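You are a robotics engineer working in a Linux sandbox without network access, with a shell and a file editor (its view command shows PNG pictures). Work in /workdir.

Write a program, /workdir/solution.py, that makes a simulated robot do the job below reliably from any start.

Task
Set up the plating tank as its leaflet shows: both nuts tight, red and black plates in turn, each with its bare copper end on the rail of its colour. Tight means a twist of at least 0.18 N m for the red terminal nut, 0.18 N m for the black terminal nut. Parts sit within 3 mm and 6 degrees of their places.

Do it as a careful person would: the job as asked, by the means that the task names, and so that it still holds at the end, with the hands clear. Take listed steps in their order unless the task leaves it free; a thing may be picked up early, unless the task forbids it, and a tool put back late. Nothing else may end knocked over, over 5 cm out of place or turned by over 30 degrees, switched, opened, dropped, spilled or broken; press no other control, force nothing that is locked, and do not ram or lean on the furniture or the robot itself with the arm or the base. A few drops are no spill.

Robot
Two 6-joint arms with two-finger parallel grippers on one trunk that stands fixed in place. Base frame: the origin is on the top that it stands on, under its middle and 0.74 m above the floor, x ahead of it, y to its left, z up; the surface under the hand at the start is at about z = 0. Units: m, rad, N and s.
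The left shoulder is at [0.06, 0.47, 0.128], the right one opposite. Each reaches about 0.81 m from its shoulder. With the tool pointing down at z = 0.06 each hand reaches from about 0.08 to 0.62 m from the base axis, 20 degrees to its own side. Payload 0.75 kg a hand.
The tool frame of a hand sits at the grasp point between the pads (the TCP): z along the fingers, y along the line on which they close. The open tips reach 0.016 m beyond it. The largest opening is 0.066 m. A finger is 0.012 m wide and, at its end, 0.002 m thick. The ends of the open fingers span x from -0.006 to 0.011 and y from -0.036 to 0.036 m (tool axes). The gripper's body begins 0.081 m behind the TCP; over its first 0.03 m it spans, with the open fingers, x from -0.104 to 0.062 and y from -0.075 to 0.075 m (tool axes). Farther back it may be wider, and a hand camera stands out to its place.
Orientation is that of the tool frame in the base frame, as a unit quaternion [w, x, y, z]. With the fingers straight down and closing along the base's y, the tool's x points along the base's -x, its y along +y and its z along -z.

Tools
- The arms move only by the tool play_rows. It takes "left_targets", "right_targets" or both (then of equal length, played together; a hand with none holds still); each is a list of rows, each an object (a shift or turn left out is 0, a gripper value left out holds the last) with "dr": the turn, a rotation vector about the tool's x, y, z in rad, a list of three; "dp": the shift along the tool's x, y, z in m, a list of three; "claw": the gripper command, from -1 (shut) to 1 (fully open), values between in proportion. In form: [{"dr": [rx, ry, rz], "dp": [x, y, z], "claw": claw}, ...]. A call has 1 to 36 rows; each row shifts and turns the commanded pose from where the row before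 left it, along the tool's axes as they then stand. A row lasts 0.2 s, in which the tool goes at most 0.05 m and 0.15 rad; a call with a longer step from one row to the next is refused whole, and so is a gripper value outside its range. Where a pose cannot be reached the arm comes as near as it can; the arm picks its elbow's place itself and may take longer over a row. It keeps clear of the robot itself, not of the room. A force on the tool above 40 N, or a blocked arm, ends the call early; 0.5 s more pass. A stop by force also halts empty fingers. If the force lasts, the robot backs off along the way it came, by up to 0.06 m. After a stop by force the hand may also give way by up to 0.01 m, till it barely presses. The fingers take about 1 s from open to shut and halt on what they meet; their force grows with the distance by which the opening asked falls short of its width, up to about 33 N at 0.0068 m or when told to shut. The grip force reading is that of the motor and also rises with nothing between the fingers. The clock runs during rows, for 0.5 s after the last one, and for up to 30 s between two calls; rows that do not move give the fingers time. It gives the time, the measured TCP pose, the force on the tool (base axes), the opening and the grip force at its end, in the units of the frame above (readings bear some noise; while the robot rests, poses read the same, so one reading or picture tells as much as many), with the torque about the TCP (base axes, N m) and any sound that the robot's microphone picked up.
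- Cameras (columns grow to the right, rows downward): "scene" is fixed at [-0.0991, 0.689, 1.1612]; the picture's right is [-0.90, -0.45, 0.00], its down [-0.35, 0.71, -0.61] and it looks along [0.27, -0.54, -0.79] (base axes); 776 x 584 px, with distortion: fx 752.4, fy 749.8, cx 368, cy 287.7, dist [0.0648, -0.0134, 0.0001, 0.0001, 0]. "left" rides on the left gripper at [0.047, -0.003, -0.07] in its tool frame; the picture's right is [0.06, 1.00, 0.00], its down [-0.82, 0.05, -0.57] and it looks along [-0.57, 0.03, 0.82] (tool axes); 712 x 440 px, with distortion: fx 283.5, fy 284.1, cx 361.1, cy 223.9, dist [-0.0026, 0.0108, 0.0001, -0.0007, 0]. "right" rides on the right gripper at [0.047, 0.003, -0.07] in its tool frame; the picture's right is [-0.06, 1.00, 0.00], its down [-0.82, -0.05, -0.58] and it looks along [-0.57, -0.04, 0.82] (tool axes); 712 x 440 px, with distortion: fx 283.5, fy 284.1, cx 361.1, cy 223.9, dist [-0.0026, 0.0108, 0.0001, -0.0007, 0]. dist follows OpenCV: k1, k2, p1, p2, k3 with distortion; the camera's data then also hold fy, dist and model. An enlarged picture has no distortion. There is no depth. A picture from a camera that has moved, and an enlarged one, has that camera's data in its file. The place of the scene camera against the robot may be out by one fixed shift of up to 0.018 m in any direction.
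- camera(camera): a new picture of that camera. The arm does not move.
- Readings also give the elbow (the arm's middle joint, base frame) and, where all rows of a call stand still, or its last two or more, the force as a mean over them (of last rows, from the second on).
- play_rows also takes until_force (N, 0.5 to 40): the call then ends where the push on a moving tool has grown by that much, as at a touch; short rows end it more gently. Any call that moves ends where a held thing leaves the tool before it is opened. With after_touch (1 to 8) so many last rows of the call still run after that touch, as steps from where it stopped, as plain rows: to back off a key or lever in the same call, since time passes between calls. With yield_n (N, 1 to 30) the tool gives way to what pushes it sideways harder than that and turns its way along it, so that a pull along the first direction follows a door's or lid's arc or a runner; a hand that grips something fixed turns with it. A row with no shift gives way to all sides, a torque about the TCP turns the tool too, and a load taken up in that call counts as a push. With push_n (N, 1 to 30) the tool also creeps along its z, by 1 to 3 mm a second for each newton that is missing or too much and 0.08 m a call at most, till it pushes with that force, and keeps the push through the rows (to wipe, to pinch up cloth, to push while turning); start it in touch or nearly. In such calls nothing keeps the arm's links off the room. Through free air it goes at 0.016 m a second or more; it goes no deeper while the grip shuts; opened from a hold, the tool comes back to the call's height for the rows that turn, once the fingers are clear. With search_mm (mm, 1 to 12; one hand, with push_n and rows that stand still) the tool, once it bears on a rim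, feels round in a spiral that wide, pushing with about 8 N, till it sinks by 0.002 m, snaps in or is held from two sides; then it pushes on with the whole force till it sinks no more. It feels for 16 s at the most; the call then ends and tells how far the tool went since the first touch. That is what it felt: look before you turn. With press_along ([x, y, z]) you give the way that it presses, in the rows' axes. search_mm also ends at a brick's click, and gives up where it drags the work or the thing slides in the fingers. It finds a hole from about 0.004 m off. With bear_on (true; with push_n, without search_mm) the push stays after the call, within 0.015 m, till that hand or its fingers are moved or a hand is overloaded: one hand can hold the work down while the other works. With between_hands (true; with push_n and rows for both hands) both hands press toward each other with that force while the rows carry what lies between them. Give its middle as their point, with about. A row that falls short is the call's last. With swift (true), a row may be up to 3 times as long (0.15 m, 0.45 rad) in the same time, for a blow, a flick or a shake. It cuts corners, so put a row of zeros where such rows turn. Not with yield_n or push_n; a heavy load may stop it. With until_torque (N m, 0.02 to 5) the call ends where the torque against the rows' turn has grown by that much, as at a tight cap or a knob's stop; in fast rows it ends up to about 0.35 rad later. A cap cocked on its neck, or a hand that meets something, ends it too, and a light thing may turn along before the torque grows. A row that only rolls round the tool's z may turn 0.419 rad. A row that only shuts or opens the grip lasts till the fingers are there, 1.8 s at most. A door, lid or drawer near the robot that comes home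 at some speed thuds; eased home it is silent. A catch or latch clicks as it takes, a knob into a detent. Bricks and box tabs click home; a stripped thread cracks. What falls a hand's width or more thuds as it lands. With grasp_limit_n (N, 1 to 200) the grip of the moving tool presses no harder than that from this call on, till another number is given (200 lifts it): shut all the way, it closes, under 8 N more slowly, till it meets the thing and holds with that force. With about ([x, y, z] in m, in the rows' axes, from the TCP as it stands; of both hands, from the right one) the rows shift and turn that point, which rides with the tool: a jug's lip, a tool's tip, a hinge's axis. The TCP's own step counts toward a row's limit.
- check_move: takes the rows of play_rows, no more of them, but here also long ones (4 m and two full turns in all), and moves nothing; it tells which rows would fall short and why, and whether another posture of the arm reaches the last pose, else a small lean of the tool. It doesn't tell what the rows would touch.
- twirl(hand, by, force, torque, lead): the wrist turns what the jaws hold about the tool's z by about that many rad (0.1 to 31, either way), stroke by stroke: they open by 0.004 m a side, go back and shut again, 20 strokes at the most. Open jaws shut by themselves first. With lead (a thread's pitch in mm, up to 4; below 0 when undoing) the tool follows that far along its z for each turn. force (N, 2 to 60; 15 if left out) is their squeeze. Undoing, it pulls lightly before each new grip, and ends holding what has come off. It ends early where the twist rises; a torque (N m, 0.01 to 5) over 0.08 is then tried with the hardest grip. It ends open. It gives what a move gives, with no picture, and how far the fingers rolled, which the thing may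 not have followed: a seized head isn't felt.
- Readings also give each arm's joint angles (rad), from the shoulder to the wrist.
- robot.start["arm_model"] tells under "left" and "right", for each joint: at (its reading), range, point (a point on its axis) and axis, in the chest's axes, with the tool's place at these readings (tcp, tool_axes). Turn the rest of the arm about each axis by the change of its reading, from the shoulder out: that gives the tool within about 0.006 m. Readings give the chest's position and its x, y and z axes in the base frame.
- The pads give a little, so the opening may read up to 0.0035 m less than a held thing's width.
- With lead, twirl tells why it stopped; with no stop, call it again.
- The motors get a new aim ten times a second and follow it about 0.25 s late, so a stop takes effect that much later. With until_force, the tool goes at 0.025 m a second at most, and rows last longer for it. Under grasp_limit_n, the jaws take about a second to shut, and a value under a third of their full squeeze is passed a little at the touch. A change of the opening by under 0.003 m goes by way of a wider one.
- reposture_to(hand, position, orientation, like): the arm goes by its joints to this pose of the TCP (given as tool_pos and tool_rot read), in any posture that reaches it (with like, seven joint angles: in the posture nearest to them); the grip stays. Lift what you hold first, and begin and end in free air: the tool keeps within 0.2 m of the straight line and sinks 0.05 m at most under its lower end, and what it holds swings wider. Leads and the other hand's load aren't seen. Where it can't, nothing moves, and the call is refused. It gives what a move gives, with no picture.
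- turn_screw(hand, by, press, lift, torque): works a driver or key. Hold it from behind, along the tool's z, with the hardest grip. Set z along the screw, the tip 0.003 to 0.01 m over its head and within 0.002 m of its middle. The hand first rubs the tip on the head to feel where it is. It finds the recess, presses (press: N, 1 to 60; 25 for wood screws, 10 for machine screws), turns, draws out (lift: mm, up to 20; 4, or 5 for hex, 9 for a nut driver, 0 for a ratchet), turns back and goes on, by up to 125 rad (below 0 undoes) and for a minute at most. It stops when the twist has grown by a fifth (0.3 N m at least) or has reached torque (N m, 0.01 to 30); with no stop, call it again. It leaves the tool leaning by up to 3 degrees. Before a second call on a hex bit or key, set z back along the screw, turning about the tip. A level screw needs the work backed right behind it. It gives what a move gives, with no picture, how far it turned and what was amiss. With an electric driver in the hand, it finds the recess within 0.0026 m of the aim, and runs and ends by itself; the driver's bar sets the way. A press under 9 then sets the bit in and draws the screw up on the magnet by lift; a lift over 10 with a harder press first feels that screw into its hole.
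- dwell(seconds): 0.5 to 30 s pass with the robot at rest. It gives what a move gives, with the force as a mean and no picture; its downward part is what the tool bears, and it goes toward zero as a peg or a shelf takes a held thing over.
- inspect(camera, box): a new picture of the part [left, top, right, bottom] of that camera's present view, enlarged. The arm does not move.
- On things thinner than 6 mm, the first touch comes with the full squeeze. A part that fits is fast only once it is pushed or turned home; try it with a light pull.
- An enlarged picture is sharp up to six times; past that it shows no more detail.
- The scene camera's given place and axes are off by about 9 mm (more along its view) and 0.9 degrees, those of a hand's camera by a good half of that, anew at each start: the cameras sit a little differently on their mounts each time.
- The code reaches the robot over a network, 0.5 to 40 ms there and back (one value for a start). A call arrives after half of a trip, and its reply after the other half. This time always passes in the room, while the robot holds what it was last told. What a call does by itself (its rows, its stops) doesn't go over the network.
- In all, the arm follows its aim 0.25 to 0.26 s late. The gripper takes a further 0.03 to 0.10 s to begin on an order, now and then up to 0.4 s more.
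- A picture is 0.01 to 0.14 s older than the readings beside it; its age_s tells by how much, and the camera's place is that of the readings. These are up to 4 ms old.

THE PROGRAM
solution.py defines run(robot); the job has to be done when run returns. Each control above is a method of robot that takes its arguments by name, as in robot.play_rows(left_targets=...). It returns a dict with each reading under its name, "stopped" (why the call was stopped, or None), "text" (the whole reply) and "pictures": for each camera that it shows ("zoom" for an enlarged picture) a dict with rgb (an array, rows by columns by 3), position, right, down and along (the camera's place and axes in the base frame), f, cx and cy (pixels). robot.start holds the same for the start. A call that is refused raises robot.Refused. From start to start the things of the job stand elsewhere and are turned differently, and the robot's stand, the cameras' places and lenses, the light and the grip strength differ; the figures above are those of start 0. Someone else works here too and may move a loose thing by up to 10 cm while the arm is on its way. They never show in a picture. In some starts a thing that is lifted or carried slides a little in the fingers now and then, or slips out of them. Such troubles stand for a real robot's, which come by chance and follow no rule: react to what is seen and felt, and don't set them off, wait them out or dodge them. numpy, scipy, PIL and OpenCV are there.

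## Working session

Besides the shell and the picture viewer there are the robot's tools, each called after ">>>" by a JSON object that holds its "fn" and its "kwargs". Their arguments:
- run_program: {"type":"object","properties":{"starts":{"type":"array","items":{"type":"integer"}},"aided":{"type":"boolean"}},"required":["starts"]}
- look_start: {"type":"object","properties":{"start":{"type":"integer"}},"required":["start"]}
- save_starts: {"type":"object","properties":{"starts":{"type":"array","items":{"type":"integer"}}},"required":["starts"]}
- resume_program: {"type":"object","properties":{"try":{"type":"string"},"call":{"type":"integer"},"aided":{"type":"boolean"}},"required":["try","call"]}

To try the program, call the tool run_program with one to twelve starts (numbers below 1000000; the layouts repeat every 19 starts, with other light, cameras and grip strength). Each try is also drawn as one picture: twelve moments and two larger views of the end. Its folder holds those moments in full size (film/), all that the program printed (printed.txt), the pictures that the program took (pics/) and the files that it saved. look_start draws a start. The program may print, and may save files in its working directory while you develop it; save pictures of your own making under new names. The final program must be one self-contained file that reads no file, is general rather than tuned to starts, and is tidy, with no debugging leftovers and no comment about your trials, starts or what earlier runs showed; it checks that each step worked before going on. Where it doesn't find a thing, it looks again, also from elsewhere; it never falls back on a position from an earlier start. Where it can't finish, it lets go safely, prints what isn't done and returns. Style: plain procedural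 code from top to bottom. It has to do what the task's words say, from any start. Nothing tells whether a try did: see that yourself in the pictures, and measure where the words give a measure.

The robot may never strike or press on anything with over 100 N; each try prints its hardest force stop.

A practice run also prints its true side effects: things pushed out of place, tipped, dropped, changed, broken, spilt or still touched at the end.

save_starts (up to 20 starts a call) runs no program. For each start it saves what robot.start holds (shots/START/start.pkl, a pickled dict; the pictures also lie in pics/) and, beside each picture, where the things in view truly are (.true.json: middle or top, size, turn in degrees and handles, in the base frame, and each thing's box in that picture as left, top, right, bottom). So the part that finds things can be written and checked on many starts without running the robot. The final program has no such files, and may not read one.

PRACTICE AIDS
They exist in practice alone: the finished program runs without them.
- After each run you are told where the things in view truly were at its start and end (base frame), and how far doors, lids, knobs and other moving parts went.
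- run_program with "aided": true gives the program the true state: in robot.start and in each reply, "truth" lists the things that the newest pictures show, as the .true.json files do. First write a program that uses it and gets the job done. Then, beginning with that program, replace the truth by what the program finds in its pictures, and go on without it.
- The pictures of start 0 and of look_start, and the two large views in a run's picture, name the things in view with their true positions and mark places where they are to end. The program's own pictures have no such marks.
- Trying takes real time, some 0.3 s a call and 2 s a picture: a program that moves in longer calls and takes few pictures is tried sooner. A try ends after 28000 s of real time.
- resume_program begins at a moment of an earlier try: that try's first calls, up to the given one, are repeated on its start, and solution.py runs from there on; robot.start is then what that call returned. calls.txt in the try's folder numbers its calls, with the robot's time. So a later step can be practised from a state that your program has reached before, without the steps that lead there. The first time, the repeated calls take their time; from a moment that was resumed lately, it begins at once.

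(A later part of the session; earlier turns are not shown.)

>>> {"fn": "run_program", "kwargs": {"starts": [214,215,216,217,218,219,220,221,222,223,224,225]}}

```text
start 214: the program ran to its end; ended at 2036 s after 1597 calls; force stops 0; side effects: none; picture: runs/038_start214/film.png
truly, at the start (base frame, m): plating tank middle [0.19, 0.135, 0.054], turned 168.0 degrees; air sparger middle [0.315, 0.421, 0.069], turned 6.0 degrees; red bus rail middle [0.274, 0.581, 0.012], turned -142.0 degrees; black bus rail middle [0.343, 0.494, 0.023], turned 6.0 degrees; anode plate middle [0.337, -0.017, 0.062], turned -101.0 degrees; cathode plate middle [0.311, -0.142, 0.062], turned -101.0 degrees; anode plate middle [0.33, -0.048, 0.062], turned -101.0 degrees; cathode plate middle [0.305, -0.174, 0.062], turned -101.0 degrees; anode plate middle [0.324, -0.079, 0.062], turned -101.0 degrees; cathode plate middle [0.299, -0.205, 0.062], turned -101.0 degrees; anode plate middle [0.318, -0.111, 0.062], turned -101.0 degrees; immersion heater middle [0.398, 0.357, 0.053], turned -84.0 degrees; stem thermometer middle [0.343, 0.351, 0.053], turned -84.0 degrees; reference probe middle [0.293, 0.346, 0.053], turned -84.0 degrees; red terminal nut middle [0.407, 0.104, 0.009], turned 164.0 degrees; black terminal nut middle [0.409, 0.192, 0.009], turned 142.0 degrees
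truly, at the end (base frame, m): plating tank middle [0.19, 0.14, 0.054], turned 166.0 degrees; air sparger middle [0.19, 0.14, 0.077], turned 166.0 degrees; red bus rail middle [0.178, 0.091, 0.103], turned -14.0 degrees; black bus rail middle [0.202, 0.188, 0.103], turned -14.0 degrees; anode plate middle [0.166, 0.144, 0.081], turned 166.0 degrees; cathode plate middle [0.144, 0.151, 0.081], turned -14.0 degrees; anode plate middle [0.26, 0.121, 0.081], turned 166.0 degrees; cathode plate middle [0.19, 0.139, 0.081], turned -14.0 degrees; anode plate middle [0.214, 0.133, 0.081], turned 166.0 degrees; cathode plate middle [0.236, 0.126, 0.081], turned -14.0 degrees; anode plate middle [0.12, 0.157, 0.081], turned 166.0 degrees; immersion heater middle [0.294, 0.113, 0.081], turned -127.0 degrees; stem thermometer middle [0.091, 0.183, 0.081], turned -159.0 degrees; reference probe middle [0.082, 0.148, 0.081], turned -142.0 degrees; red terminal nut middle [0.076, 0.117, 0.109], turned 138.0 degrees; black terminal nut middle [0.101, 0.214, 0.109], turned -133.0 degrees
Trouble: the red plate 4 has slid in the fingers.
Trouble: the red plate 4 does not go in.
Trouble: the red plate 4 does not go in.
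Trouble: the red plate 4 has slid in the fingers.
Trouble: the red plate 2 has slid in the fingers.
The tank is set up.

start 215: the program ran to its end; ended at 1563 s after 750 calls; force stops 2, the hardest at 47 N; side effects: pt nut black on the floor; picture: runs/038_start215/film.png
truly, at the start (base frame, m): plating tank middle [0.263, -0.034, 0.054], turned -179.0 degrees; air sparger middle [0.318, 0.284, 0.069], turned 1.0 degrees; red bus rail middle [0.366, 0.477, 0.007], turned 163.0 degrees; black bus rail middle [0.353, 0.355, 0.023], turned 1.0 degrees; anode plate middle [0.272, -0.19, 0.062], turned -76.0 degrees; cathode plate middle [0.303, -0.314, 0.062], turned -76.0 degrees; anode plate middle [0.28, -0.221, 0.062], turned -76.0 degrees; cathode plate middle [0.311, -0.345, 0.062], turned -76.0 degrees; anode plate middle [0.288, -0.252, 0.062], turned -76.0 degrees; cathode plate middle [0.319, -0.376, 0.062], turned -76.0 degrees; anode plate middle [0.295, -0.283, 0.062], turned -76.0 degrees; immersion heater middle [0.396, 0.214, 0.053], turned -89.0 degrees; stem thermometer middle [0.341, 0.213, 0.053], turned -89.0 degrees; reference probe middle [0.291, 0.212, 0.053], turned -89.0 degrees; red terminal nut middle [0.464, 0.208, 0.017], turned 0.0 degrees; black terminal nut middle [0.512, 0.382, 0.013], turned -89.0 degrees
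truly, at the end (base frame, m): plating tank middle [0.264, -0.036, 0.054], turned -178.0 degrees; air sparger middle [0.263, -0.036, 0.077], turned -178.0 degrees; red bus rail middle [0.266, -0.087, 0.103], turned -178.0 degrees; black bus rail middle [0.262, 0.013, 0.103], turned -178.0 degrees; anode plate middle [0.28, -0.2, 0.062], turned -79.0 degrees; cathode plate middle [0.305, -0.325, 0.062], turned -78.0 degrees; anode plate middle [0.286, -0.231, 0.062], turned -79.0 degrees; cathode plate middle [0.311, -0.356, 0.062], turned -79.0 degrees; anode plate middle [0.293, -0.262, 0.062], turned -79.0 degrees; cathode plate middle [0.316, -0.388, 0.062], turned -79.0 degrees; anode plate middle [0.299, -0.293, 0.062], turned -79.0 degrees; immersion heater middle [0.396, 0.214, 0.053], turned -89.0 degrees; stem thermometer middle [0.341, 0.213, 0.053], turned -89.0 degrees; reference probe middle [0.291, 0.212, 0.053], turned -89.0 degrees; red terminal nut middle [0.161, -0.09, 0.109], turned -18.0 degrees; black terminal nut middle [-0.923, 1.37, -0.727], turned 137.0 degrees
Trouble: the fingers did not close on the black nut.
Trouble: the black nut is not where it was.
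Trouble: the black nut is not where it was.
Trouble: the right arm was stopped (stopped in row 1 (right hand): the force on the tool passed its limit at 47 N (the readings are from after the stop); the commanded pose is now the measured one).
The black nut is not to be seen.
The black nut is not to be seen.
Trouble: the right arm was stopped (stopped in row 12 (right hand): the force on the tool passed its limit at 40 N (the readings are from after the stop); the commanded pose is now the measured one).
The black nut is not to be seen.
Not done: red plate 1, red plate 2, red plate 3, red plate 4, black plate 1, black plate 2, black plate 3, heater, probe, thermometer, black nut.

start 216: the program ran to its end; ended at 1530 s after 1031 calls; force stops 0; side effects: none; picture: runs/038_start216/film.png
truly, at the start (base frame, m): plating tank middle [0.3, -0.104, 0.054], turned -88.0 degrees; air sparger middle [0.319, 0.167, 0.069], turned 0.0 degrees; red bus rail middle [0.44, 0.316, 0.012], turned 10.0 degrees; black bus rail middle [0.447, 0.108, 0.015], turned 97.0 degrees; anode plate middle [0.326, -0.283, 0.062], turned -89.0 degrees; cathode plate middle [0.328, -0.411, 0.062], turned -89.0 degrees; anode plate middle [0.327, -0.315, 0.062], turned -89.0 degrees; cathode plate middle [0.329, -0.443, 0.062], turned -89.0 degrees; anode plate middle [0.327, -0.347, 0.062], turned -89.0 degrees; cathode plate middle [0.329, -0.475, 0.062], turned -89.0 degrees; anode plate middle [0.328, -0.379, 0.062], turned -89.0 degrees; immersion heater middle [0.395, 0.095, 0.053], turned -90.0 degrees; stem thermometer middle [0.34, 0.095, 0.053], turned -90.0 degrees; reference probe middle [0.29, 0.095, 0.053], turned -90.0 degrees; red terminal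 nut middle [0.514, 0.254, 0.009], turned -169.0 degrees; black terminal nut middle [0.446, -0.117, 0.009], turned 48.0 degrees
truly, at the end (base frame, m): plating tank middle [0.3, -0.104, 0.054], turned -88.0 degrees; air sparger middle [0.306, 0.419, 0.061], turned 92.0 degrees; red bus rail middle [0.44, 0.316, 0.012], turned 10.0 degrees; black bus rail middle [0.447, 0.108, 0.015], turned 97.0 degrees; anode plate middle [0.326, -0.283, 0.062], turned -89.0 degrees; cathode plate middle [0.328, -0.411, 0.062], turned -89.0 degrees; anode plate middle [0.327, -0.315, 0.062], turned -89.0 degrees; cathode plate middle [0.329, -0.443, 0.062], turned -89.0 degrees; anode plate middle [0.327, -0.347, 0.062], turned -89.0 degrees; cathode plate middle [0.329, -0.475, 0.062], turned -89.0 degrees; anode plate middle [0.328, -0.379, 0.062], turned -89.0 degrees; immersion heater middle [0.395, 0.095, 0.053], turned -90.0 degrees; stem thermometer middle [0.34, 0.095, 0.053], turned -90.0 degrees; reference probe middle [0.29, 0.095, 0.053], turned -90.0 degrees; red terminal nut middle [0.514, 0.254, 0.009], turned -169.0 degrees; black terminal nut middle [0.446, -0.117, 0.009], turned 48.0 degrees
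Trouble: the sparger is not where it was.
Trouble: the sparger is not where it was.
Trouble: the sparger is not where it was.
Trouble: the sparger does not go in.
Trouble: the sparger does not go in.
Trouble: the sparger does not go in.
Trouble: the sparger is not where it was.
Trouble: the sparger has slid in the fingers.
Trouble: the sparger does not go in.
Trouble: the sparger does not go in.
Not done: red plate 1, red plate 2, red plate 3, red plate 4, black plate 1, black plate 2, black plate 3, sparger, red rail, black rail, heater, probe, thermometer, red nut, black nut.

start 217: the program ran to its end; ended at 1911 s after 1480 calls; force stops 0; side effects: none; picture: runs/038_start217/film.png
truly, at the start (base frame, m): plating tank middle [0.225, 0.013, 0.054], turned -9.0 degrees; air sparger middle [0.271, 0.266, 0.069], turned -2.0 degrees; red bus rail middle [0.344, 0.451, 0.007], turned -6.0 degrees; black bus rail middle [0.233, 0.341, 0.021], turned 5.0 degrees; anode plate middle [0.244, -0.187, 0.062], turned -78.0 degrees; cathode plate middle [0.271, -0.312, 0.062], turned -78.0 degrees; anode plate middle [0.251, -0.218, 0.062], turned -78.0 degrees; cathode plate middle [0.277, -0.343, 0.062], turned -78.0 degrees; anode plate middle [0.258, -0.25, 0.062], turned -78.0 degrees; cathode plate middle [0.284, -0.375, 0.062], turned -78.0 degrees; anode plate middle [0.264, -0.281, 0.062], turned -78.0 degrees; immersion heater middle [0.343, 0.191, 0.053], turned -92.0 degrees; stem thermometer middle [0.289, 0.193, 0.053], turned -92.0 degrees; reference probe middle [0.239, 0.195, 0.053], turned -92.0 degrees; red terminal nut middle [0.433, 0.348, 0.017], turned -134.0 degrees; black terminal nut middle [0.19, 0.164, 0.011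], turned 66.0 degrees
truly, at the end (base frame, m): plating tank middle [0.226, 0.018, 0.054], turned -7.0 degrees; air sparger middle [0.225, 0.018, 0.077], turned -7.0 degrees; red bus rail middle [0.232, 0.068, 0.103], turned -7.0 degrees; black bus rail middle [0.22, -0.031, 0.103], turned 173.0 degrees; anode plate middle [0.298, 0.011, 0.081], turned -7.0 degrees; cathode plate middle [0.274, 0.014, 0.081], turned 173.0 degrees; anode plate middle [0.25, 0.016, 0.081], turned -7.0 degrees; cathode plate middle [0.179, 0.025, 0.081], turned 173.0 degrees; anode plate middle [0.155, 0.026, 0.081], turned -7.0 degrees; cathode plate middle [0.226, 0.017, 0.081], turned 173.0 degrees; anode plate middle [0.202, 0.021, 0.081], turned -7.0 degrees; immersion heater middle [0.12, 0.03, 0.081], turned -104.0 degrees; stem thermometer middle [0.33, -0.013, 0.081], turned -7.0 degrees; reference probe middle [0.334, 0.023, 0.081], turned 72.0 degrees; red terminal nut middle [0.335, 0.055, 0.109], turned -146.0 degrees; black terminal nut middle [0.323, -0.044, 0.109], turned 139.0 degrees
The tank is set up.

start 218: the program ran to its end; ended at 1839 s after 1367 calls; force stops 0; side effects: none; picture: runs/038_start218/film.png
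truly, at the start (base frame, m): plating tank middle [0.362, 0.05, 0.054], turned 105.0 degrees; air sparger middle [0.319, 0.317, 0.069], turned 0.0 degrees; red bus rail middle [0.381, 0.492, 0.007], turned 11.0 degrees; black bus rail middle [0.388, 0.409, 0.023], turned 164.0 degrees; anode plate middle [0.239, -0.14, 0.062], turned -85.0 degrees; cathode plate middle [0.251, -0.268, 0.062], turned -85.0 degrees; anode plate middle [0.242, -0.172, 0.062], turned -85.0 degrees; cathode plate middle [0.254, -0.3, 0.062], turned -85.0 degrees; anode plate middle [0.245, -0.204, 0.062], turned -85.0 degrees; cathode plate middle [0.257, -0.331, 0.062], turned -85.0 degrees; anode plate middle [0.248, -0.236, 0.062], turned -85.0 degrees; immersion heater middle [0.395, 0.245, 0.053], turned -90.0 degrees; stem thermometer middle [0.34, 0.245, 0.053], turned -90.0 degrees; reference probe middle [0.29, 0.245, 0.053], turned -90.0 degrees; red terminal nut middle [0.492, 0.068, 0.009], turned 36.0 degrees; black terminal nut middle [0.213, 0.157, 0.009], turned 29.0 degrees
truly, at the end (base frame, m): plating tank middle [0.361, 0.051, 0.054], turned 106.0 degrees; air sparger middle [0.361, 0.05, 0.077], turned 106.0 degrees; red bus rail middle [0.313, 0.038, 0.103], turned 106.0 degrees; black bus rail middle [0.409, 0.065, 0.103], turned -74.0 degrees; anode plate middle [0.368, 0.028, 0.081], turned 105.0 degrees; cathode plate middle [0.361, 0.052, 0.081], turned -74.0 degrees; anode plate middle [0.38, -0.018, 0.081], turned 106.0 degrees; cathode plate middle [0.375, 0.005, 0.081], turned -75.0 degrees; anode plate middle [0.356, 0.075, 0.081], turned 106.0 degrees; cathode plate middle [0.348, 0.098, 0.081], turned -74.0 degrees; anode plate middle [0.343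, 0.121, 0.081], turned 106.0 degrees; immersion heater middle [0.39, -0.052, 0.081], turned 0.0 degrees; stem thermometer middle [0.35, 0.158, 0.081], turned 76.0 degrees; reference probe middle [0.316, 0.15, 0.081], turned -100.0 degrees; red terminal nut middle [0.285, 0.138, 0.109], turned 17.0 degrees; black terminal nut middle [0.382, 0.165, 0.109], turned 73.0 degrees
Trouble: the sparger is not where it was.
The tank is set up.

start 219: the program ran to its end; ended at 1536 s after 1170 calls; force stops 0; side effects: none; picture: runs/038_start219/film.png
truly, at the start (base frame, m): plating tank middle [0.3, -0.059, 0.054], turned -160.0 degrees; air sparger middle [0.319, 0.217, 0.069], turned 0.0 degrees; red bus rail middle [0.392, 0.328, 0.023], turned 173.0 degrees; black bus rail middle [0.33, 0.391, 0.007], turned 176.0 degrees; anode plate middle [0.318, -0.244, 0.062], turned -89.0 degrees; cathode plate middle [0.32, -0.372, 0.062], turned -89.0 degrees; anode plate middle [0.318, -0.276, 0.062], turned -89.0 degrees; cathode plate middle [0.321, -0.404, 0.062], turned -89.0 degrees; anode plate middle [0.319, -0.308, 0.062], turned -89.0 degrees; cathode plate middle [0.321, -0.436, 0.062], turned -89.0 degrees; anode plate middle [0.319, -0.34, 0.062], turned -89.0 degrees; immersion heater middle [0.395, 0.145, 0.053], turned -90.0 degrees; stem thermometer middle [0.34, 0.145, 0.053], turned -90.0 degrees; reference probe middle [0.29, 0.145, 0.053], turned -90.0 degrees; red terminal nut middle [0.473, 0.038, 0.009], turned -89.0 degrees; black terminal nut middle [0.171, 0.103, 0.009], turned -15.0 degrees
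truly, at the end (base frame, m): plating tank middle [0.299, -0.059, 0.054], turned -161.0 degrees; air sparger middle [0.299, -0.058, 0.077], turned -161.0 degrees; red bus rail middle [0.316, -0.105, 0.103], turned 19.0 degrees; black bus rail middle [0.283, -0.012, 0.103], turned 19.0 degrees; anode plate middle [0.322, -0.05, 0.081], turned -161.0 degrees; cathode plate middle [0.254, -0.074, 0.081], turned 19.0 degrees; anode plate middle [0.367, -0.034, 0.081], turned -160.0 degrees; cathode plate middle [0.344, -0.042, 0.081], turned 20.0 degrees; anode plate middle [0.232, -0.083, 0.081], turned -161.0 degrees; cathode plate middle [0.299, -0.058, 0.081], turned 20.0 degrees; anode plate middle [0.276, -0.066, 0.081], turned -161.0 degrees; immersion heater middle [0.4, -0.023, 0.081], turned -141.0 degrees; stem thermometer middle [0.193, -0.078, 0.081], turned -146.0 degrees; reference probe middle [0.205, -0.111, 0.081], turned 128.0 degrees; red terminal nut middle [0.218, -0.14, 0.109], turned -21.0 degrees; black terminal nut middle [0.185, -0.046, 0.109], turned 130.0 degrees
The tank is set up.

start 220: the program ran to its end; ended at 2114 s after 1585 calls; force stops 0; side effects: none; picture: runs/038_start220/film.png
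truly, at the start (base frame, m): plating tank middle [0.244, 0.0, 0.054], turned -82.0 degrees; air sparger middle [0.265, 0.27, 0.069], turned -1.0 degrees; red bus rail middle [0.317, 0.483, 0.011], turned 81.0 degrees; black bus rail middle [0.431, 0.335, 0.017], turned 0.0 degrees; anode plate middle [0.272, -0.184, 0.062], turned -100.0 degrees; cathode plate middle [0.25, -0.31, 0.062], turned -100.0 degrees; anode plate middle [0.267, -0.216, 0.062], turned -100.0 degrees; cathode plate middle [0.245, -0.342, 0.062], turned -100.0 degrees; anode plate middle [0.261, -0.247, 0.062], turned -100.0 degrees; cathode plate middle [0.239, -0.373, 0.062], turned -100.0 degrees; anode plate middle [0.256, -0.279, 0.062], turned -100.0 degrees; immersion heater middle [0.34, 0.196, 0.053], turned -91.0 degrees; stem thermometer middle [0.285, 0.197, 0.053], turned -91.0 degrees; reference probe middle [0.235, 0.198, 0.053], turned -91.0 degrees; red terminal nut middle [0.462, 0.283, 0.013], turned 89.0 degrees; black terminal nut middle [0.391, -0.141, 0.009], turned -124.0 degrees
truly, at the end (base frame, m): plating tank middle [0.248, 0.003, 0.054], turned -79.0 degrees; air sparger middle [0.247, 0.003, 0.077], turned -79.0 degrees; red bus rail middle [0.297, 0.011, 0.103], turned 101.0 degrees; black bus rail middle [0.199, -0.007, 0.103], turned -79.0 degrees; anode plate middle [0.234, 0.073, 0.081], turned -79.0 degrees; cathode plate middle [0.249, 0.002, 0.081], turned 101.0 degrees; anode plate middle [0.245, 0.025, 0.081], turned -79.0 degrees; cathode plate middle [0.24, 0.05, 0.081], turned 101.0 degrees; anode plate middle [0.262, -0.068, 0.081], turned -79.0 degrees; cathode plate middle [0.258, -0.045, 0.081], turned 101.0 degrees; anode plate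 middle [0.253, -0.021, 0.081], turned -79.0 degrees; immersion heater middle [0.228, 0.107, 0.081], turned -6.0 degrees; stem thermometer middle [0.25, -0.106, 0.081], turned -73.0 degrees; reference probe middle [0.285, -0.1, 0.081], turned -10.0 degrees; red terminal nut middle [0.316, -0.09, 0.109], turned -2.0 degrees; black terminal nut middle [0.218, -0.109, 0.109], turned 97.0 degrees
Trouble: the black nut is not where it was.
The tank is set up.

start 221: the program ran to its end; ended at 1541 s after 1188 calls; force stops 0; side effects: none; picture: runs/038_start221/film.png
truly, at the start (base frame, m): plating tank middle [0.264, -0.03, 0.054], turned -91.0 degrees; air sparger middle [0.269, 0.217, 0.069], turned 0.0 degrees; red bus rail middle [0.268, 0.413, 0.012], turned -116.0 degrees; black bus rail middle [0.305, 0.287, 0.023], turned 0.0 degrees; anode plate middle [0.31, -0.245, 0.062], turned -97.0 degrees; cathode plate middle [0.295, -0.372, 0.062], turned -97.0 degrees; anode plate middle [0.307, -0.277, 0.062], turned -97.0 degrees; cathode plate middle [0.292, -0.404, 0.062], turned -97.0 degrees; anode plate middle [0.303, -0.309, 0.062], turned -97.0 degrees; cathode plate middle [0.288, -0.436, 0.062], turned -97.0 degrees; anode plate middle [0.299, -0.34, 0.062], turned -97.0 degrees; immersion heater middle [0.345, 0.145, 0.053], turned -90.0 degrees; stem thermometer middle [0.29, 0.145, 0.053], turned -90.0 degrees; reference probe middle [0.24, 0.145, 0.053], turned -90.0 degrees; red terminal nut middle [0.469, 0.274, 0.009], turned -125.0 degrees; black terminal nut middle [0.146, -0.02, 0.009], turned -13.0 degrees
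truly, at the end (base frame, m): plating tank middle [0.262, -0.033, 0.054], turned -92.0 degrees; air sparger middle [0.262, -0.032, 0.077], turned -92.0 degrees; red bus rail middle [0.312, -0.035, 0.103], turned -92.0 degrees; black bus rail middle [0.213, -0.031, 0.103], turned 88.0 degrees; anode plate middle [0.266, 0.039, 0.081], turned -92.0 degrees; cathode plate middle [0.262, -0.034, 0.081], turned 88.0 degrees; anode plate middle [0.264, -0.01, 0.081], turned -92.0 degrees; cathode plate middle [0.265, 0.015, 0.081], turned 88.0 degrees; anode plate middle [0.261, -0.105, 0.081], turned -92.0 degrees; cathode plate middle [0.261, -0.081, 0.081], turned 88.0 degrees; anode plate middle [0.261, -0.057, 0.081], turned -92.0 degrees; immersion heater middle [0.266, 0.073, 0.081], turned -13.0 degrees; stem thermometer middle [0.241, -0.139, 0.081], turned -136.0 degrees; reference probe middle [0.277, -0.141, 0.081], turned -157.0 degrees; red terminal nut middle [0.308, -0.139, 0.109], turned 128.0 degrees; black terminal nut middle [0.208, -0.135, 0.109], turned -147.0 degrees
The tank is set up.

start 222: the program ran to its end; ended at 1508 s after 1185 calls; force stops 0; side effects: none; picture: runs/038_start222/film.png
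truly, at the start (base frame, m): plating tank middle [0.352, -0.048, 0.054], turned 163.0 degrees; air sparger middle [0.319, 0.217, 0.069], turned 0.0 degrees; red bus rail middle [0.304, 0.329, 0.023], turned -12.0 degrees; black bus rail middle [0.307, 0.413, 0.007], turned -165.0 degrees; anode plate middle [0.347, -0.24, 0.062], turned -120.0 degrees; cathode plate middle [0.283, -0.351, 0.062], turned -120.0 degrees; anode plate middle [0.331, -0.268, 0.062], turned -120.0 degrees; cathode plate middle [0.267, -0.379, 0.062], turned -120.0 degrees; anode plate middle [0.315, -0.296, 0.062], turned -120.0 degrees; cathode plate middle [0.251, -0.407, 0.062], turned -120.0 degrees; anode plate middle [0.299, -0.323, 0.062], turned -120.0 degrees; immersion heater middle [0.395, 0.145, 0.053], turned -90.0 degrees; stem thermometer middle [0.34, 0.145, 0.053], turned -90.0 degrees; reference probe middle [0.29, 0.145, 0.053], turned -90.0 degrees; red terminal nut middle [0.55, 0.252, 0.009], turned 179.0 degrees; black terminal nut middle [0.465, 0.363, 0.009], turned 76.0 degrees
truly, at the end (base frame, m): plating tank middle [0.352, -0.049, 0.054], turned 164.0 degrees; air sparger middle [0.352, -0.049, 0.077], turned 163.0 degrees; red bus rail middle [0.338, -0.097, 0.103], turned 164.0 degrees; black bus rail middle [0.366, -0.001, 0.103], turned -16.0 degrees; anode plate middle [0.421, -0.07, 0.081], turned 163.0 degrees; cathode plate middle [0.399, -0.062, 0.081], turned -16.0 degrees; anode plate middle [0.375, -0.056, 0.081], turned 164.0 degrees; cathode plate middle [0.352, -0.05, 0.081], turned -16.0 degrees; anode plate middle [0.283, -0.029, 0.081], turned 163.0 degrees; cathode plate middle [0.306, -0.036, 0.081], turned -16.0 degrees; anode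 plate middle [0.33, -0.04, 0.081], turned 163.0 degrees; immersion heater middle [0.455, -0.079, 0.081], turned -179.0 degrees; stem thermometer middle [0.254, -0.002, 0.081], turned 117.0 degrees; reference probe middle [0.244, -0.036, 0.081], turned 158.0 degrees; red terminal nut middle [0.238, -0.067, 0.109], turned 83.0 degrees; black terminal nut middle [0.266, 0.029, 0.109], turned 53.0 degrees
The tank is set up.

start 223: the program ran to its end; ended at 1545 s after 1163 calls; force stops 0; side effects: none; picture: runs/038_start223/film.png
truly, at the start (base frame, m): plating tank middle [0.26, 0.008, 0.054], turned -154.0 degrees; air sparger middle [0.269, 0.267, 0.069], turned 0.0 degrees; red bus rail middle [0.295, 0.456, 0.007], turned -13.0 degrees; black bus rail middle [0.305, 0.337, 0.023], turned 0.0 degrees; anode plate middle [0.27, -0.187, 0.062], turned -84.0 degrees; cathode plate middle [0.284, -0.314, 0.062], turned -84.0 degrees; anode plate middle [0.273, -0.219, 0.062], turned -84.0 degrees; cathode plate middle [0.288, -0.346, 0.062], turned -84.0 degrees; anode plate middle [0.277, -0.25, 0.062], turned -84.0 degrees; cathode plate middle [0.291, -0.378, 0.062], turned -84.0 degrees; anode plate middle [0.28, -0.282, 0.062], turned -84.0 degrees; immersion heater middle [0.345, 0.195, 0.053], turned -90.0 degrees; stem thermometer middle [0.29, 0.195, 0.053], turned -90.0 degrees; reference probe middle [0.24, 0.195, 0.053], turned -90.0 degrees; red terminal nut middle [0.459, 0.288, 0.011], turned 118.0 degrees; black terminal nut middle [0.304, 0.153, 0.009], turned -174.0 degrees
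truly, at the end (base frame, m): plating tank middle [0.26, 0.008, 0.054], turned -154.0 degrees; air sparger middle [0.261, 0.008, 0.077], turned -154.0 degrees; red bus rail middle [0.282, -0.037, 0.103], turned 26.0 degrees; black bus rail middle [0.238, 0.053, 0.103], turned 26.0 degrees; anode plate middle [0.325, 0.04, 0.081], turned -154.0 degrees; cathode plate middle [0.26, 0.008, 0.081], turned 26.0 degrees; anode plate middle [0.238, -0.002, 0.081], turned -154.0 degrees; cathode plate middle [0.303, 0.028, 0.081], turned 26.0 degrees; anode plate middle [0.196, -0.025, 0.081], turned -154.0 degrees; cathode plate middle [0.217, -0.013, 0.081], turned 26.0 degrees; anode plate middle [0.281, 0.019, 0.081], turned -154.0 degrees; immersion heater middle [0.356, 0.054, 0.081], turned -103.0 degrees; stem thermometer middle [0.155, -0.023, 0.081], turned -3.0 degrees; reference probe middle [0.172, -0.056, 0.081], turned 110.0 degrees; red terminal nut middle [0.188, -0.083, 0.109], turned -35.0 degrees; black terminal nut middle [0.144, 0.007, 0.109], turned 99.0 degrees
Trouble: no arm can bring the black nut to its place.
The tank is set up.

start 224: the program ran to its end; ended at 1889 s after 1327 calls; force stops 0; side effects: none; picture: runs/038_start224/film.png
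truly, at the start (base frame, m): plating tank middle [0.314, 0.002, 0.054], turned -164.0 degrees; air sparger middle [0.233, 0.254, 0.069], turned -1.0 degrees; red bus rail middle [0.483, 0.345, 0.016], turned 16.0 degrees; black bus rail middle [0.334, 0.466, 0.007], turned -160.0 degrees; anode plate middle [0.381, -0.171, 0.062], turned -102.0 degrees; cathode plate middle [0.355, -0.296, 0.062], turned -102.0 degrees; anode plate middle [0.374, -0.202, 0.062], turned -102.0 degrees; cathode plate middle [0.348, -0.327, 0.062], turned -102.0 degrees; anode plate middle [0.368, -0.233, 0.062], turned -102.0 degrees; cathode plate middle [0.342, -0.359, 0.062], turned -102.0 degrees; anode plate middle [0.361, -0.265, 0.062], turned -102.0 degrees; immersion heater middle [0.392, 0.18, 0.053], turned -88.0 degrees; stem thermometer middle [0.337, 0.179, 0.053], turned -88.0 degrees; reference probe middle [0.287, 0.177, 0.053], turned -88.0 degrees; red terminal nut middle [0.513, 0.237, 0.009], turned 127.0 degrees; black terminal nut middle [0.486, 0.056, 0.009], turned -91.0 degrees
truly, at the end (base frame, m): plating tank middle [0.314, -0.001, 0.054], turned -162.0 degrees; air sparger middle [0.314, -0.001, 0.077], turned -162.0 degrees; red bus rail middle [0.329, -0.05, 0.103], turned -162.0 degrees; black bus rail middle [0.299, 0.046, 0.103], turned -162.0 degrees; anode plate middle [0.338, 0.006, 0.081], turned -163.0 degrees; cathode plate middle [0.36, 0.012, 0.081], turned 17.0 degrees; anode plate middle [0.291, -0.008, 0.081], turned -163.0 degrees; cathode plate middle [0.314, -0.002, 0.081], turned 17.0 degrees; anode plate middle [0.383, 0.02, 0.081], turned -162.0 degrees; cathode plate middle [0.269, -0.016, 0.081], turned 18.0 degrees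; anode plate middle [0.246, -0.023, 0.081], turned -162.0 degrees; immersion heater middle [0.416, 0.03, 0.081], turned -65.0 degrees; stem thermometer middle [0.207, -0.017, 0.081], turned -164.0 degrees; reference probe middle [0.217, -0.051, 0.081], turned 168.0 degrees; red terminal nut middle [0.23, -0.081, 0.109], turned -161.0 degrees; black terminal nut middle [0.2, 0.015, 0.109], turned -71.0 degrees
Trouble: the black nut has slid in the fingers.
Trouble: the red plate 1 has slid in the fingers.
Trouble: the black plate 3 has slid in the fingers.
Trouble: the right arm was stopped (stopped in row 9 (right hand): the held thing left the tool; the commanded pose is now the measured one).
Trouble: the left arm was stopped (stopped in row 8 (left hand): the held thing left the tool; the commanded pose is now the measured one).
The tank is set up.

start 225: the program ran to its end; ended at 1555 s after 1181 calls; force stops 0; side effects: none; picture: runs/038_start225/film.png
truly, at the start (base frame, m): plating tank middle [0.244, -0.101, 0.054], turned -167.0 degrees; air sparger middle [0.264, 0.213, 0.069], turned 0.0 degrees; red bus rail middle [0.358, 0.417, 0.007], turned 153.0 degrees; black bus rail middle [0.3, 0.283, 0.023], turned 0.0 degrees; anode plate middle [0.27, -0.234, 0.062], turned -88.0 degrees; cathode plate middle [0.275, -0.362, 0.062], turned -88.0 degrees; anode plate middle [0.271, -0.266, 0.062], turned -88.0 degrees; cathode plate middle [0.276, -0.394, 0.062], turned -88.0 degrees; anode plate middle [0.272, -0.298, 0.062], turned -88.0 degrees; cathode plate middle [0.277, -0.426, 0.062], turned -88.0 degrees; anode plate middle [0.273, -0.33, 0.062], turned -88.0 degrees; immersion heater middle [0.34, 0.141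, 0.053], turned -90.0 degrees; stem thermometer middle [0.284, 0.141, 0.053], turned -90.0 degrees; reference probe middle [0.235, 0.141, 0.053], turned -90.0 degrees; red terminal nut middle [0.345, 0.068, 0.009], turned 78.0 degrees; black terminal nut middle [0.165, 0.023, 0.009], turned -93.0 degrees
truly, at the end (base frame, m): plating tank middle [0.243, -0.103, 0.054], turned -167.0 degrees; air sparger middle [0.243, -0.103, 0.077], turned -167.0 degrees; red bus rail middle [0.255, -0.151, 0.103], turned -167.0 degrees; black bus rail middle [0.232, -0.055, 0.103], turned -167.0 degrees; anode plate middle [0.314, -0.086, 0.081], turned -167.0 degrees; cathode plate middle [0.244, -0.103, 0.081], turned 13.0 degrees; anode plate middle [0.173, -0.118, 0.081], turned -167.0 degrees; cathode plate middle [0.29, -0.092, 0.081], turned 13.0 degrees; anode plate middle [0.266, -0.097, 0.081], turned -167.0 degrees; cathode plate middle [0.196, -0.114, 0.081], turned 13.0 degrees; anode plate middle [0.22, -0.108, 0.081], turned -167.0 degrees; immersion heater middle [0.347, -0.078, 0.081], turned -152.0 degrees; stem thermometer middle [0.135, -0.109, 0.081], turned -47.0 degrees; reference probe middle [0.143, -0.144, 0.081], turned 127.0 degrees; red terminal nut middle [0.153, -0.175, 0.109], turned 9.0 degrees; black terminal nut middle [0.131, -0.078, 0.109], turned -101.0 degrees
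The tank is set up.
```

```bash
cd /workdir; grep -E "^(=====|plan|left|placed|TROUBLE|STOP|gripped|found sparger|view)" runs/038_start216/debug.txt | sed -E 's/ +/ /g; s/\[ /[/g' | cut -c1-130 | awk '/^view/{v=$2; next} {print "v" v, $0}' | head -80
```

```text
v11 found sparger 0.82 0.95 1.45
v11 ===== sparger call 36 t 106.3 cpu 18.17
v11 plan sparger left 16 75 1.3 direct
v12 TROUBLE the sparger is not where it was
v22 found sparger 0.74 0.94 0.98
v22 ===== sparger call 70 t 235.7 cpu 24.79
v22 plan sparger right 24 90 1.32 direct
v23 TROUBLE the sparger is not where it was
v33 found sparger 0.58 0.87 0.73
v33 ===== sparger call 112 t 374.6 cpu 31.18
v33 plan sparger left -16 255 1.2 direct
v34 TROUBLE the sparger is not where it was
v44 found sparger 0.75 0.91 1.18
v44 ===== sparger call 145 t 471.6 cpu 37.91
v44 plan sparger left -16 255 1.15 direct
v47 gripped sparger 12.4 14.0 [0.5 -0.2 0.1 0.9 1.2 2.3] 33.2
v53 left sparger 73.82 [1.4 0.8 74.9 4. -11.8 -1.1]
v56 left sparger 73.77 [4.2 -1.9 74.9 8.6 -13.2 -9.4]
v58 left sparger 74.79 [2.6 2.2 75.7 9. -8.9 0.3]
v60 left sparger 75.11 [0.2 2. 76.4 9. -11.4 -3.3]
v62 left sparger 74.69 [1.1 0.3 76.2 11.3 -18. -2.3]
v62 TROUBLE the sparger does not go in
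v62 ===== sparger call 283 t 592.8 cpu 45.26
v62 plan sparger left -16 255 0.0 direct
v67 left sparger 78.94 [3.2 6. 80.4 8. -18. 0.2]
v68 left sparger 78.89 [3.7 6.9 82.9 8.3 -16.2 -0.4]
v69 left sparger 79.25 [4. 6.7 80.1 7.4 -12.5 1.6]
v71 left sparger 79.23 [3.1 7. 82. 7.3 -11.5 2.3]
v72 left sparger 79.33 [1.8 5.1 83.9 5.8 -11.7 6. ]
v72 TROUBLE the sparger does not go in
v72 ===== sparger call 361 t 649.6 cpu 47.3
v72 plan sparger left -16 255 0.0 direct
v78 left sparger 79.62 [4. 6.5 81. 12.3 -17. -5.4]
v82 left sparger 80.09 [3. 5.8 81.3 6.9 -14.7 -0.4]
v84 left sparger 79.84 [5.1 6.8 81.9 13.4 -23.2 -0.1]
v86 left sparger 80.08 [1.4 6.7 81.6 5.3 -9.9 0.3]
v87 left sparger 80.12 [3.9 5.9 81.8 12.8 -17.9 -1.9]
v87 TROUBLE the sparger does not go in
v90 left sparger 3.05 [1.4 -0.9 3.8 -6.6 -6.1 0.2]
v101 found sparger 0.71 0.93 0.91
v101 ===== sparger call 522 t 838.5 cpu 55.83
v101 plan sparger left 24 90 1.99 direct
v102 TROUBLE the sparger is not where it was
v112 found sparger 0.82 0.96 1.15
v112 ===== sparger call 556 t 955.0 cpu 61.14
v112 plan sparger left 8 90 1.74 direct
v115 gripped sparger 12.8 14.0 [-1.4 0.2 -0.5 -3.8 -8.2 0.6] 32.4
v121 left sparger 78.49 [0.9 1. 79.9 11.3 -15.6 -2.3]
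v124 left sparger 77.23 [0.5 -0.5 78.4 5.7 -10. -2.7]
v126 left sparger 76.95 [2.3 0.3 79.1 12.5 -20.7 -2.1]
v128 left sparger 76.74 [0.4 0.1 78.3 4.3 -14.8 -2.3]
v129 TROUBLE the sparger has slid in the fingers
v129 ===== sparger call 672 t 1061.3 cpu 64.95
v129 plan sparger left 8 90 2.04 [315. 405. 0.]
v133 left sparger -2.0 [-3.6 -0.8 -2.5 -11.2 9.3 3.2]
v134 ===== sparger call 701 t 1093.8 cpu 66.65
v134 plan sparger left -8 255 0.77 direct
v137 gripped sparger 12.7 14.0 [-0.7 -0.1 -0.2 0.3 -2.7 -1.3] 32.9
v142 left sparger 74.79 [1.5 1.4 76.4 6.9 -16.4 1.7]
v144 left sparger 75.47 [1.6 1.5 77.5 9.4 -20.6 -1.4]
v146 left sparger 75.93 [1.9 1.7 77.4 9.9 -13.7 2.5]
v148 left sparger 76.2 [1. 4.5 78.1 11.2 -20.1 0.3]
v151 left sparger 76.71 [1. 3. 80.4 12.6 -17.3 0. ]
v151 TROUBLE the sparger does not go in
v154 left sparger -0.15 [-1.8 -1.9 -0.3 -10.6 8.2 0.4]
v165 found sparger 0.26 0.56 0.88
v165 ===== sparger call 889 t 1358.0 cpu 76.02
v165 plan sparger left 16 60 1.36 direct
v168 gripped sparger 12.5 14.0 [0.6 -0.5 -0. 0.1 -4.5 2.3] 32.6
v172 left sparger 78.74 [2. 1.7 80.2 10.5 -13.6 -2.8]
v174 left sparger 78.87 [3.2 1.9 80.9 10.6 -19.3 -1.5]
v177 left sparger 78.71 [1. 0.2 79.7 9.9 -9.2 0.7]
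v180 left sparger 79.4 [2.6 1.4 81.4 7.9 -17.7 -2.7]
v183 left sparger 78.67 [2.2 0.8 80.2 7.2 -14.4 -4.4]
v183 TROUBLE the sparger does not go in
v186 left sparger -0.04 [-0.4 -1.8 0.1 -11.4 4. -0.1]
```

```bash
cd /workdir && grep -E "^(=====|plan|left|placed|TROUBLE|STOP|gripped|found black nut|view)" runs/038_start215/debug.txt | sed -E 's/ +/ /g; s/\[ /[/g' | cut -c1-150 | awk '/^view/{v=$2; next} {print "v" v, $0}' | tail -32
```

```text
v75 plan black nut right 0 105 0.27 direct
v77 TROUBLE the black nut is not where it was
v87 found black nut 0.35 0.79 0.05
v87 ===== black nut call 540 t 911.5 cpu 64.16
v87 plan black nut right 128 0 19.96 [525. -405. 12.8]
v89 TROUBLE the black nut is not where it was
v99 found black nut 0.35 0.76 0.05
v99 ===== black nut call 590 t 1050.0 cpu 79.35
v99 plan black nut right -48 180 9.85 [480. -555. 0.]
v100 STOP play_rows 597 t: 1082.1
v100 left_tool_pos: [0.3541, 0.4717, 0.3765]
v100 left_tool_rot: [0.142, -0.006, 0.99, -0.001]
v100 left_wrist_force: [0.4, -0.7, 1.1]
v100 left_torque: [0.02, 0.06, 0.08]
v100 left_gripper_width: 0.0661
v100 left_finger_force: 0.0
v100 left_joint angles: [-0.007, -0.293, 0.0, 1.395, 0.002, 1.756, 0.005]
v100 left_elbow: [0.0312
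v100 TROUBLE the right arm was stopped (stopped in row 1 (right hand): the force on the tool passed its limit at 47 N (the readings are from after the stop
v130 found black nut 0.34 0.76 0.05
v130 ===== black nut call 695 t 1372.0 cpu 101.44
v130 plan black nut right -48 180 19.5 [435. -465. 0.]
v131 STOP play_rows 701 t: 1400.6
v131 left_tool_pos: [0.3537, 0.4709, 0.3767]
v131 left_tool_rot: [0.143, -0.004, 0.99, 0.001]
v131 left_wrist_force: [2.6, -0.3, 4.1]
v131 left_torque: [-0.03, 0.1, 0.01]
v131 left_gripper_width: 0.0661
v131 left_finger_force: 0.0
v131 left_joint angles: [-0.002, -0.293, 0.0, 1.395, -0.002, 1.756, 0.005]
v131 left_elbow: [0.031,
v131 TROUBLE the right arm was stopped (stopped in row 12 (right hand): the force on the tool passed its limit at 40 N (the readings are from after the sto
```

```bash
cd /workdir && export OMP_NUM_THREADS=1 OPENBLAS_NUM_THREADS=1; python sv.py s216 10 11 12 23 50 53; awk '/^view 1 /,/TROUBLE/' runs/038_start216/debug.txt | grep -vE "^(follow|cand|settle)" | sed -E 's/ +/ /g; s/\[ /[/g' | cut -c1-130 | grep -E "tank|sparger|view|TROUBLE"
```

```text
view 1 left call 8 [278.4 46.3 334.9]
view 2 left call 10 [286.1 223.6 351.4]
view 3 left call 12 [306.8 395. 358.7]
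view 4 left call 15 [334.2 504.7 359.2]
view 5 left call 17 [215.2 187.1 341.1]
view 6 right call 22 [275.4 -46.3 337.2]
view 7 right call 24 [289.3 -224.1 350.4]
view 8 right call 26 [308.8 -394.8 359.7]
view 9 right call 29 [331.8 -504.3 361.2]
found tank 0.95 0.99 1.38
track tank left 0.59 0.8 29.63 [-25. -6. 9. -129. 36. -38.] [21. 28. 20. 46. 51. 67.]
track tank left 0.25 0.47 29.54 [-2. -23. -0. -7. -27. -70.] [7. 6. 9. 10. 24. 21.]
track tank right 0.91 0.91 1.81 [3. 6. 0. 3. -3. 4.] [3. 6. 3. 11. 9. 15.]
track tank right 0.99 0.17 1.48 [0. 2. -1. 5. -0. 5.] [3. 3. 3. 10. 9. 6.]
view 10 right call 31 [284.3 -139.8 349.4]
track tank right 0.99 1.6 4.28 [-2. -2. 1. 15. 3. 10.] [2. 2. 2. 10. 8. 7.]
view 11 left call 36 [243.1 3.3 314.1]
track tank left 0.21 0.47 11.67 [-1. -6. 1. 24. 5. -16.] [4. 4. 3. 10. 10. 10.]
found sparger 0.82 0.95 1.45
track sparger left 0.42 0.44 2.02 [3. 1. 3. 3. -2. -1.] [4. 3. 2. 9. 8. 16.]
track sparger left 0.49 0.48 10.7 [3. -17. 6. -36. -5. -44.] [5. 6. 4. 17. 11. 20.]
track sparger right 0.41 0.42 8.69 [3. -5. -3. -8. -7. 35.] [4. 4. 3. 10. 11. 18.]
track sparger right 0.47 0.26 25.42 [1. -13. 4. 17. 14. -43.] [4. 4. 3. 11. 11. 18.]
track sparger left 0.91 0.3 5.76 [-0. -3. 3. -6. 4. -28.] [3. 3. 2. 10. 9. 16.]
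===== sparger call 36 t 106.3 cpu 18.17
plan sparger left 16 75 1.3 direct
view 12 left call 40 [260.2 123.4 192.4]
sight sparger 0 0.6 0.69 0.69 56.21 [5.4 0.4 -2.9 4.7 9.7 -52.6] [3. 3. 2. 10. 11. 9.]
sight sparger 1 0.7 0.88 0.88 19.5 [-10.8 1.2 -2.5 1.2 31.5 -55. ] [4. 3. 2. 11. 12. 19.]
sight sparger 2 0.7 0.88 0.88 8.08 [-10.9 1.2 -2.3 2.2 34.7 -55.1] [6. 6. 2. 17. 17. 53.]
TROUBLE the sparger is not where it was
```

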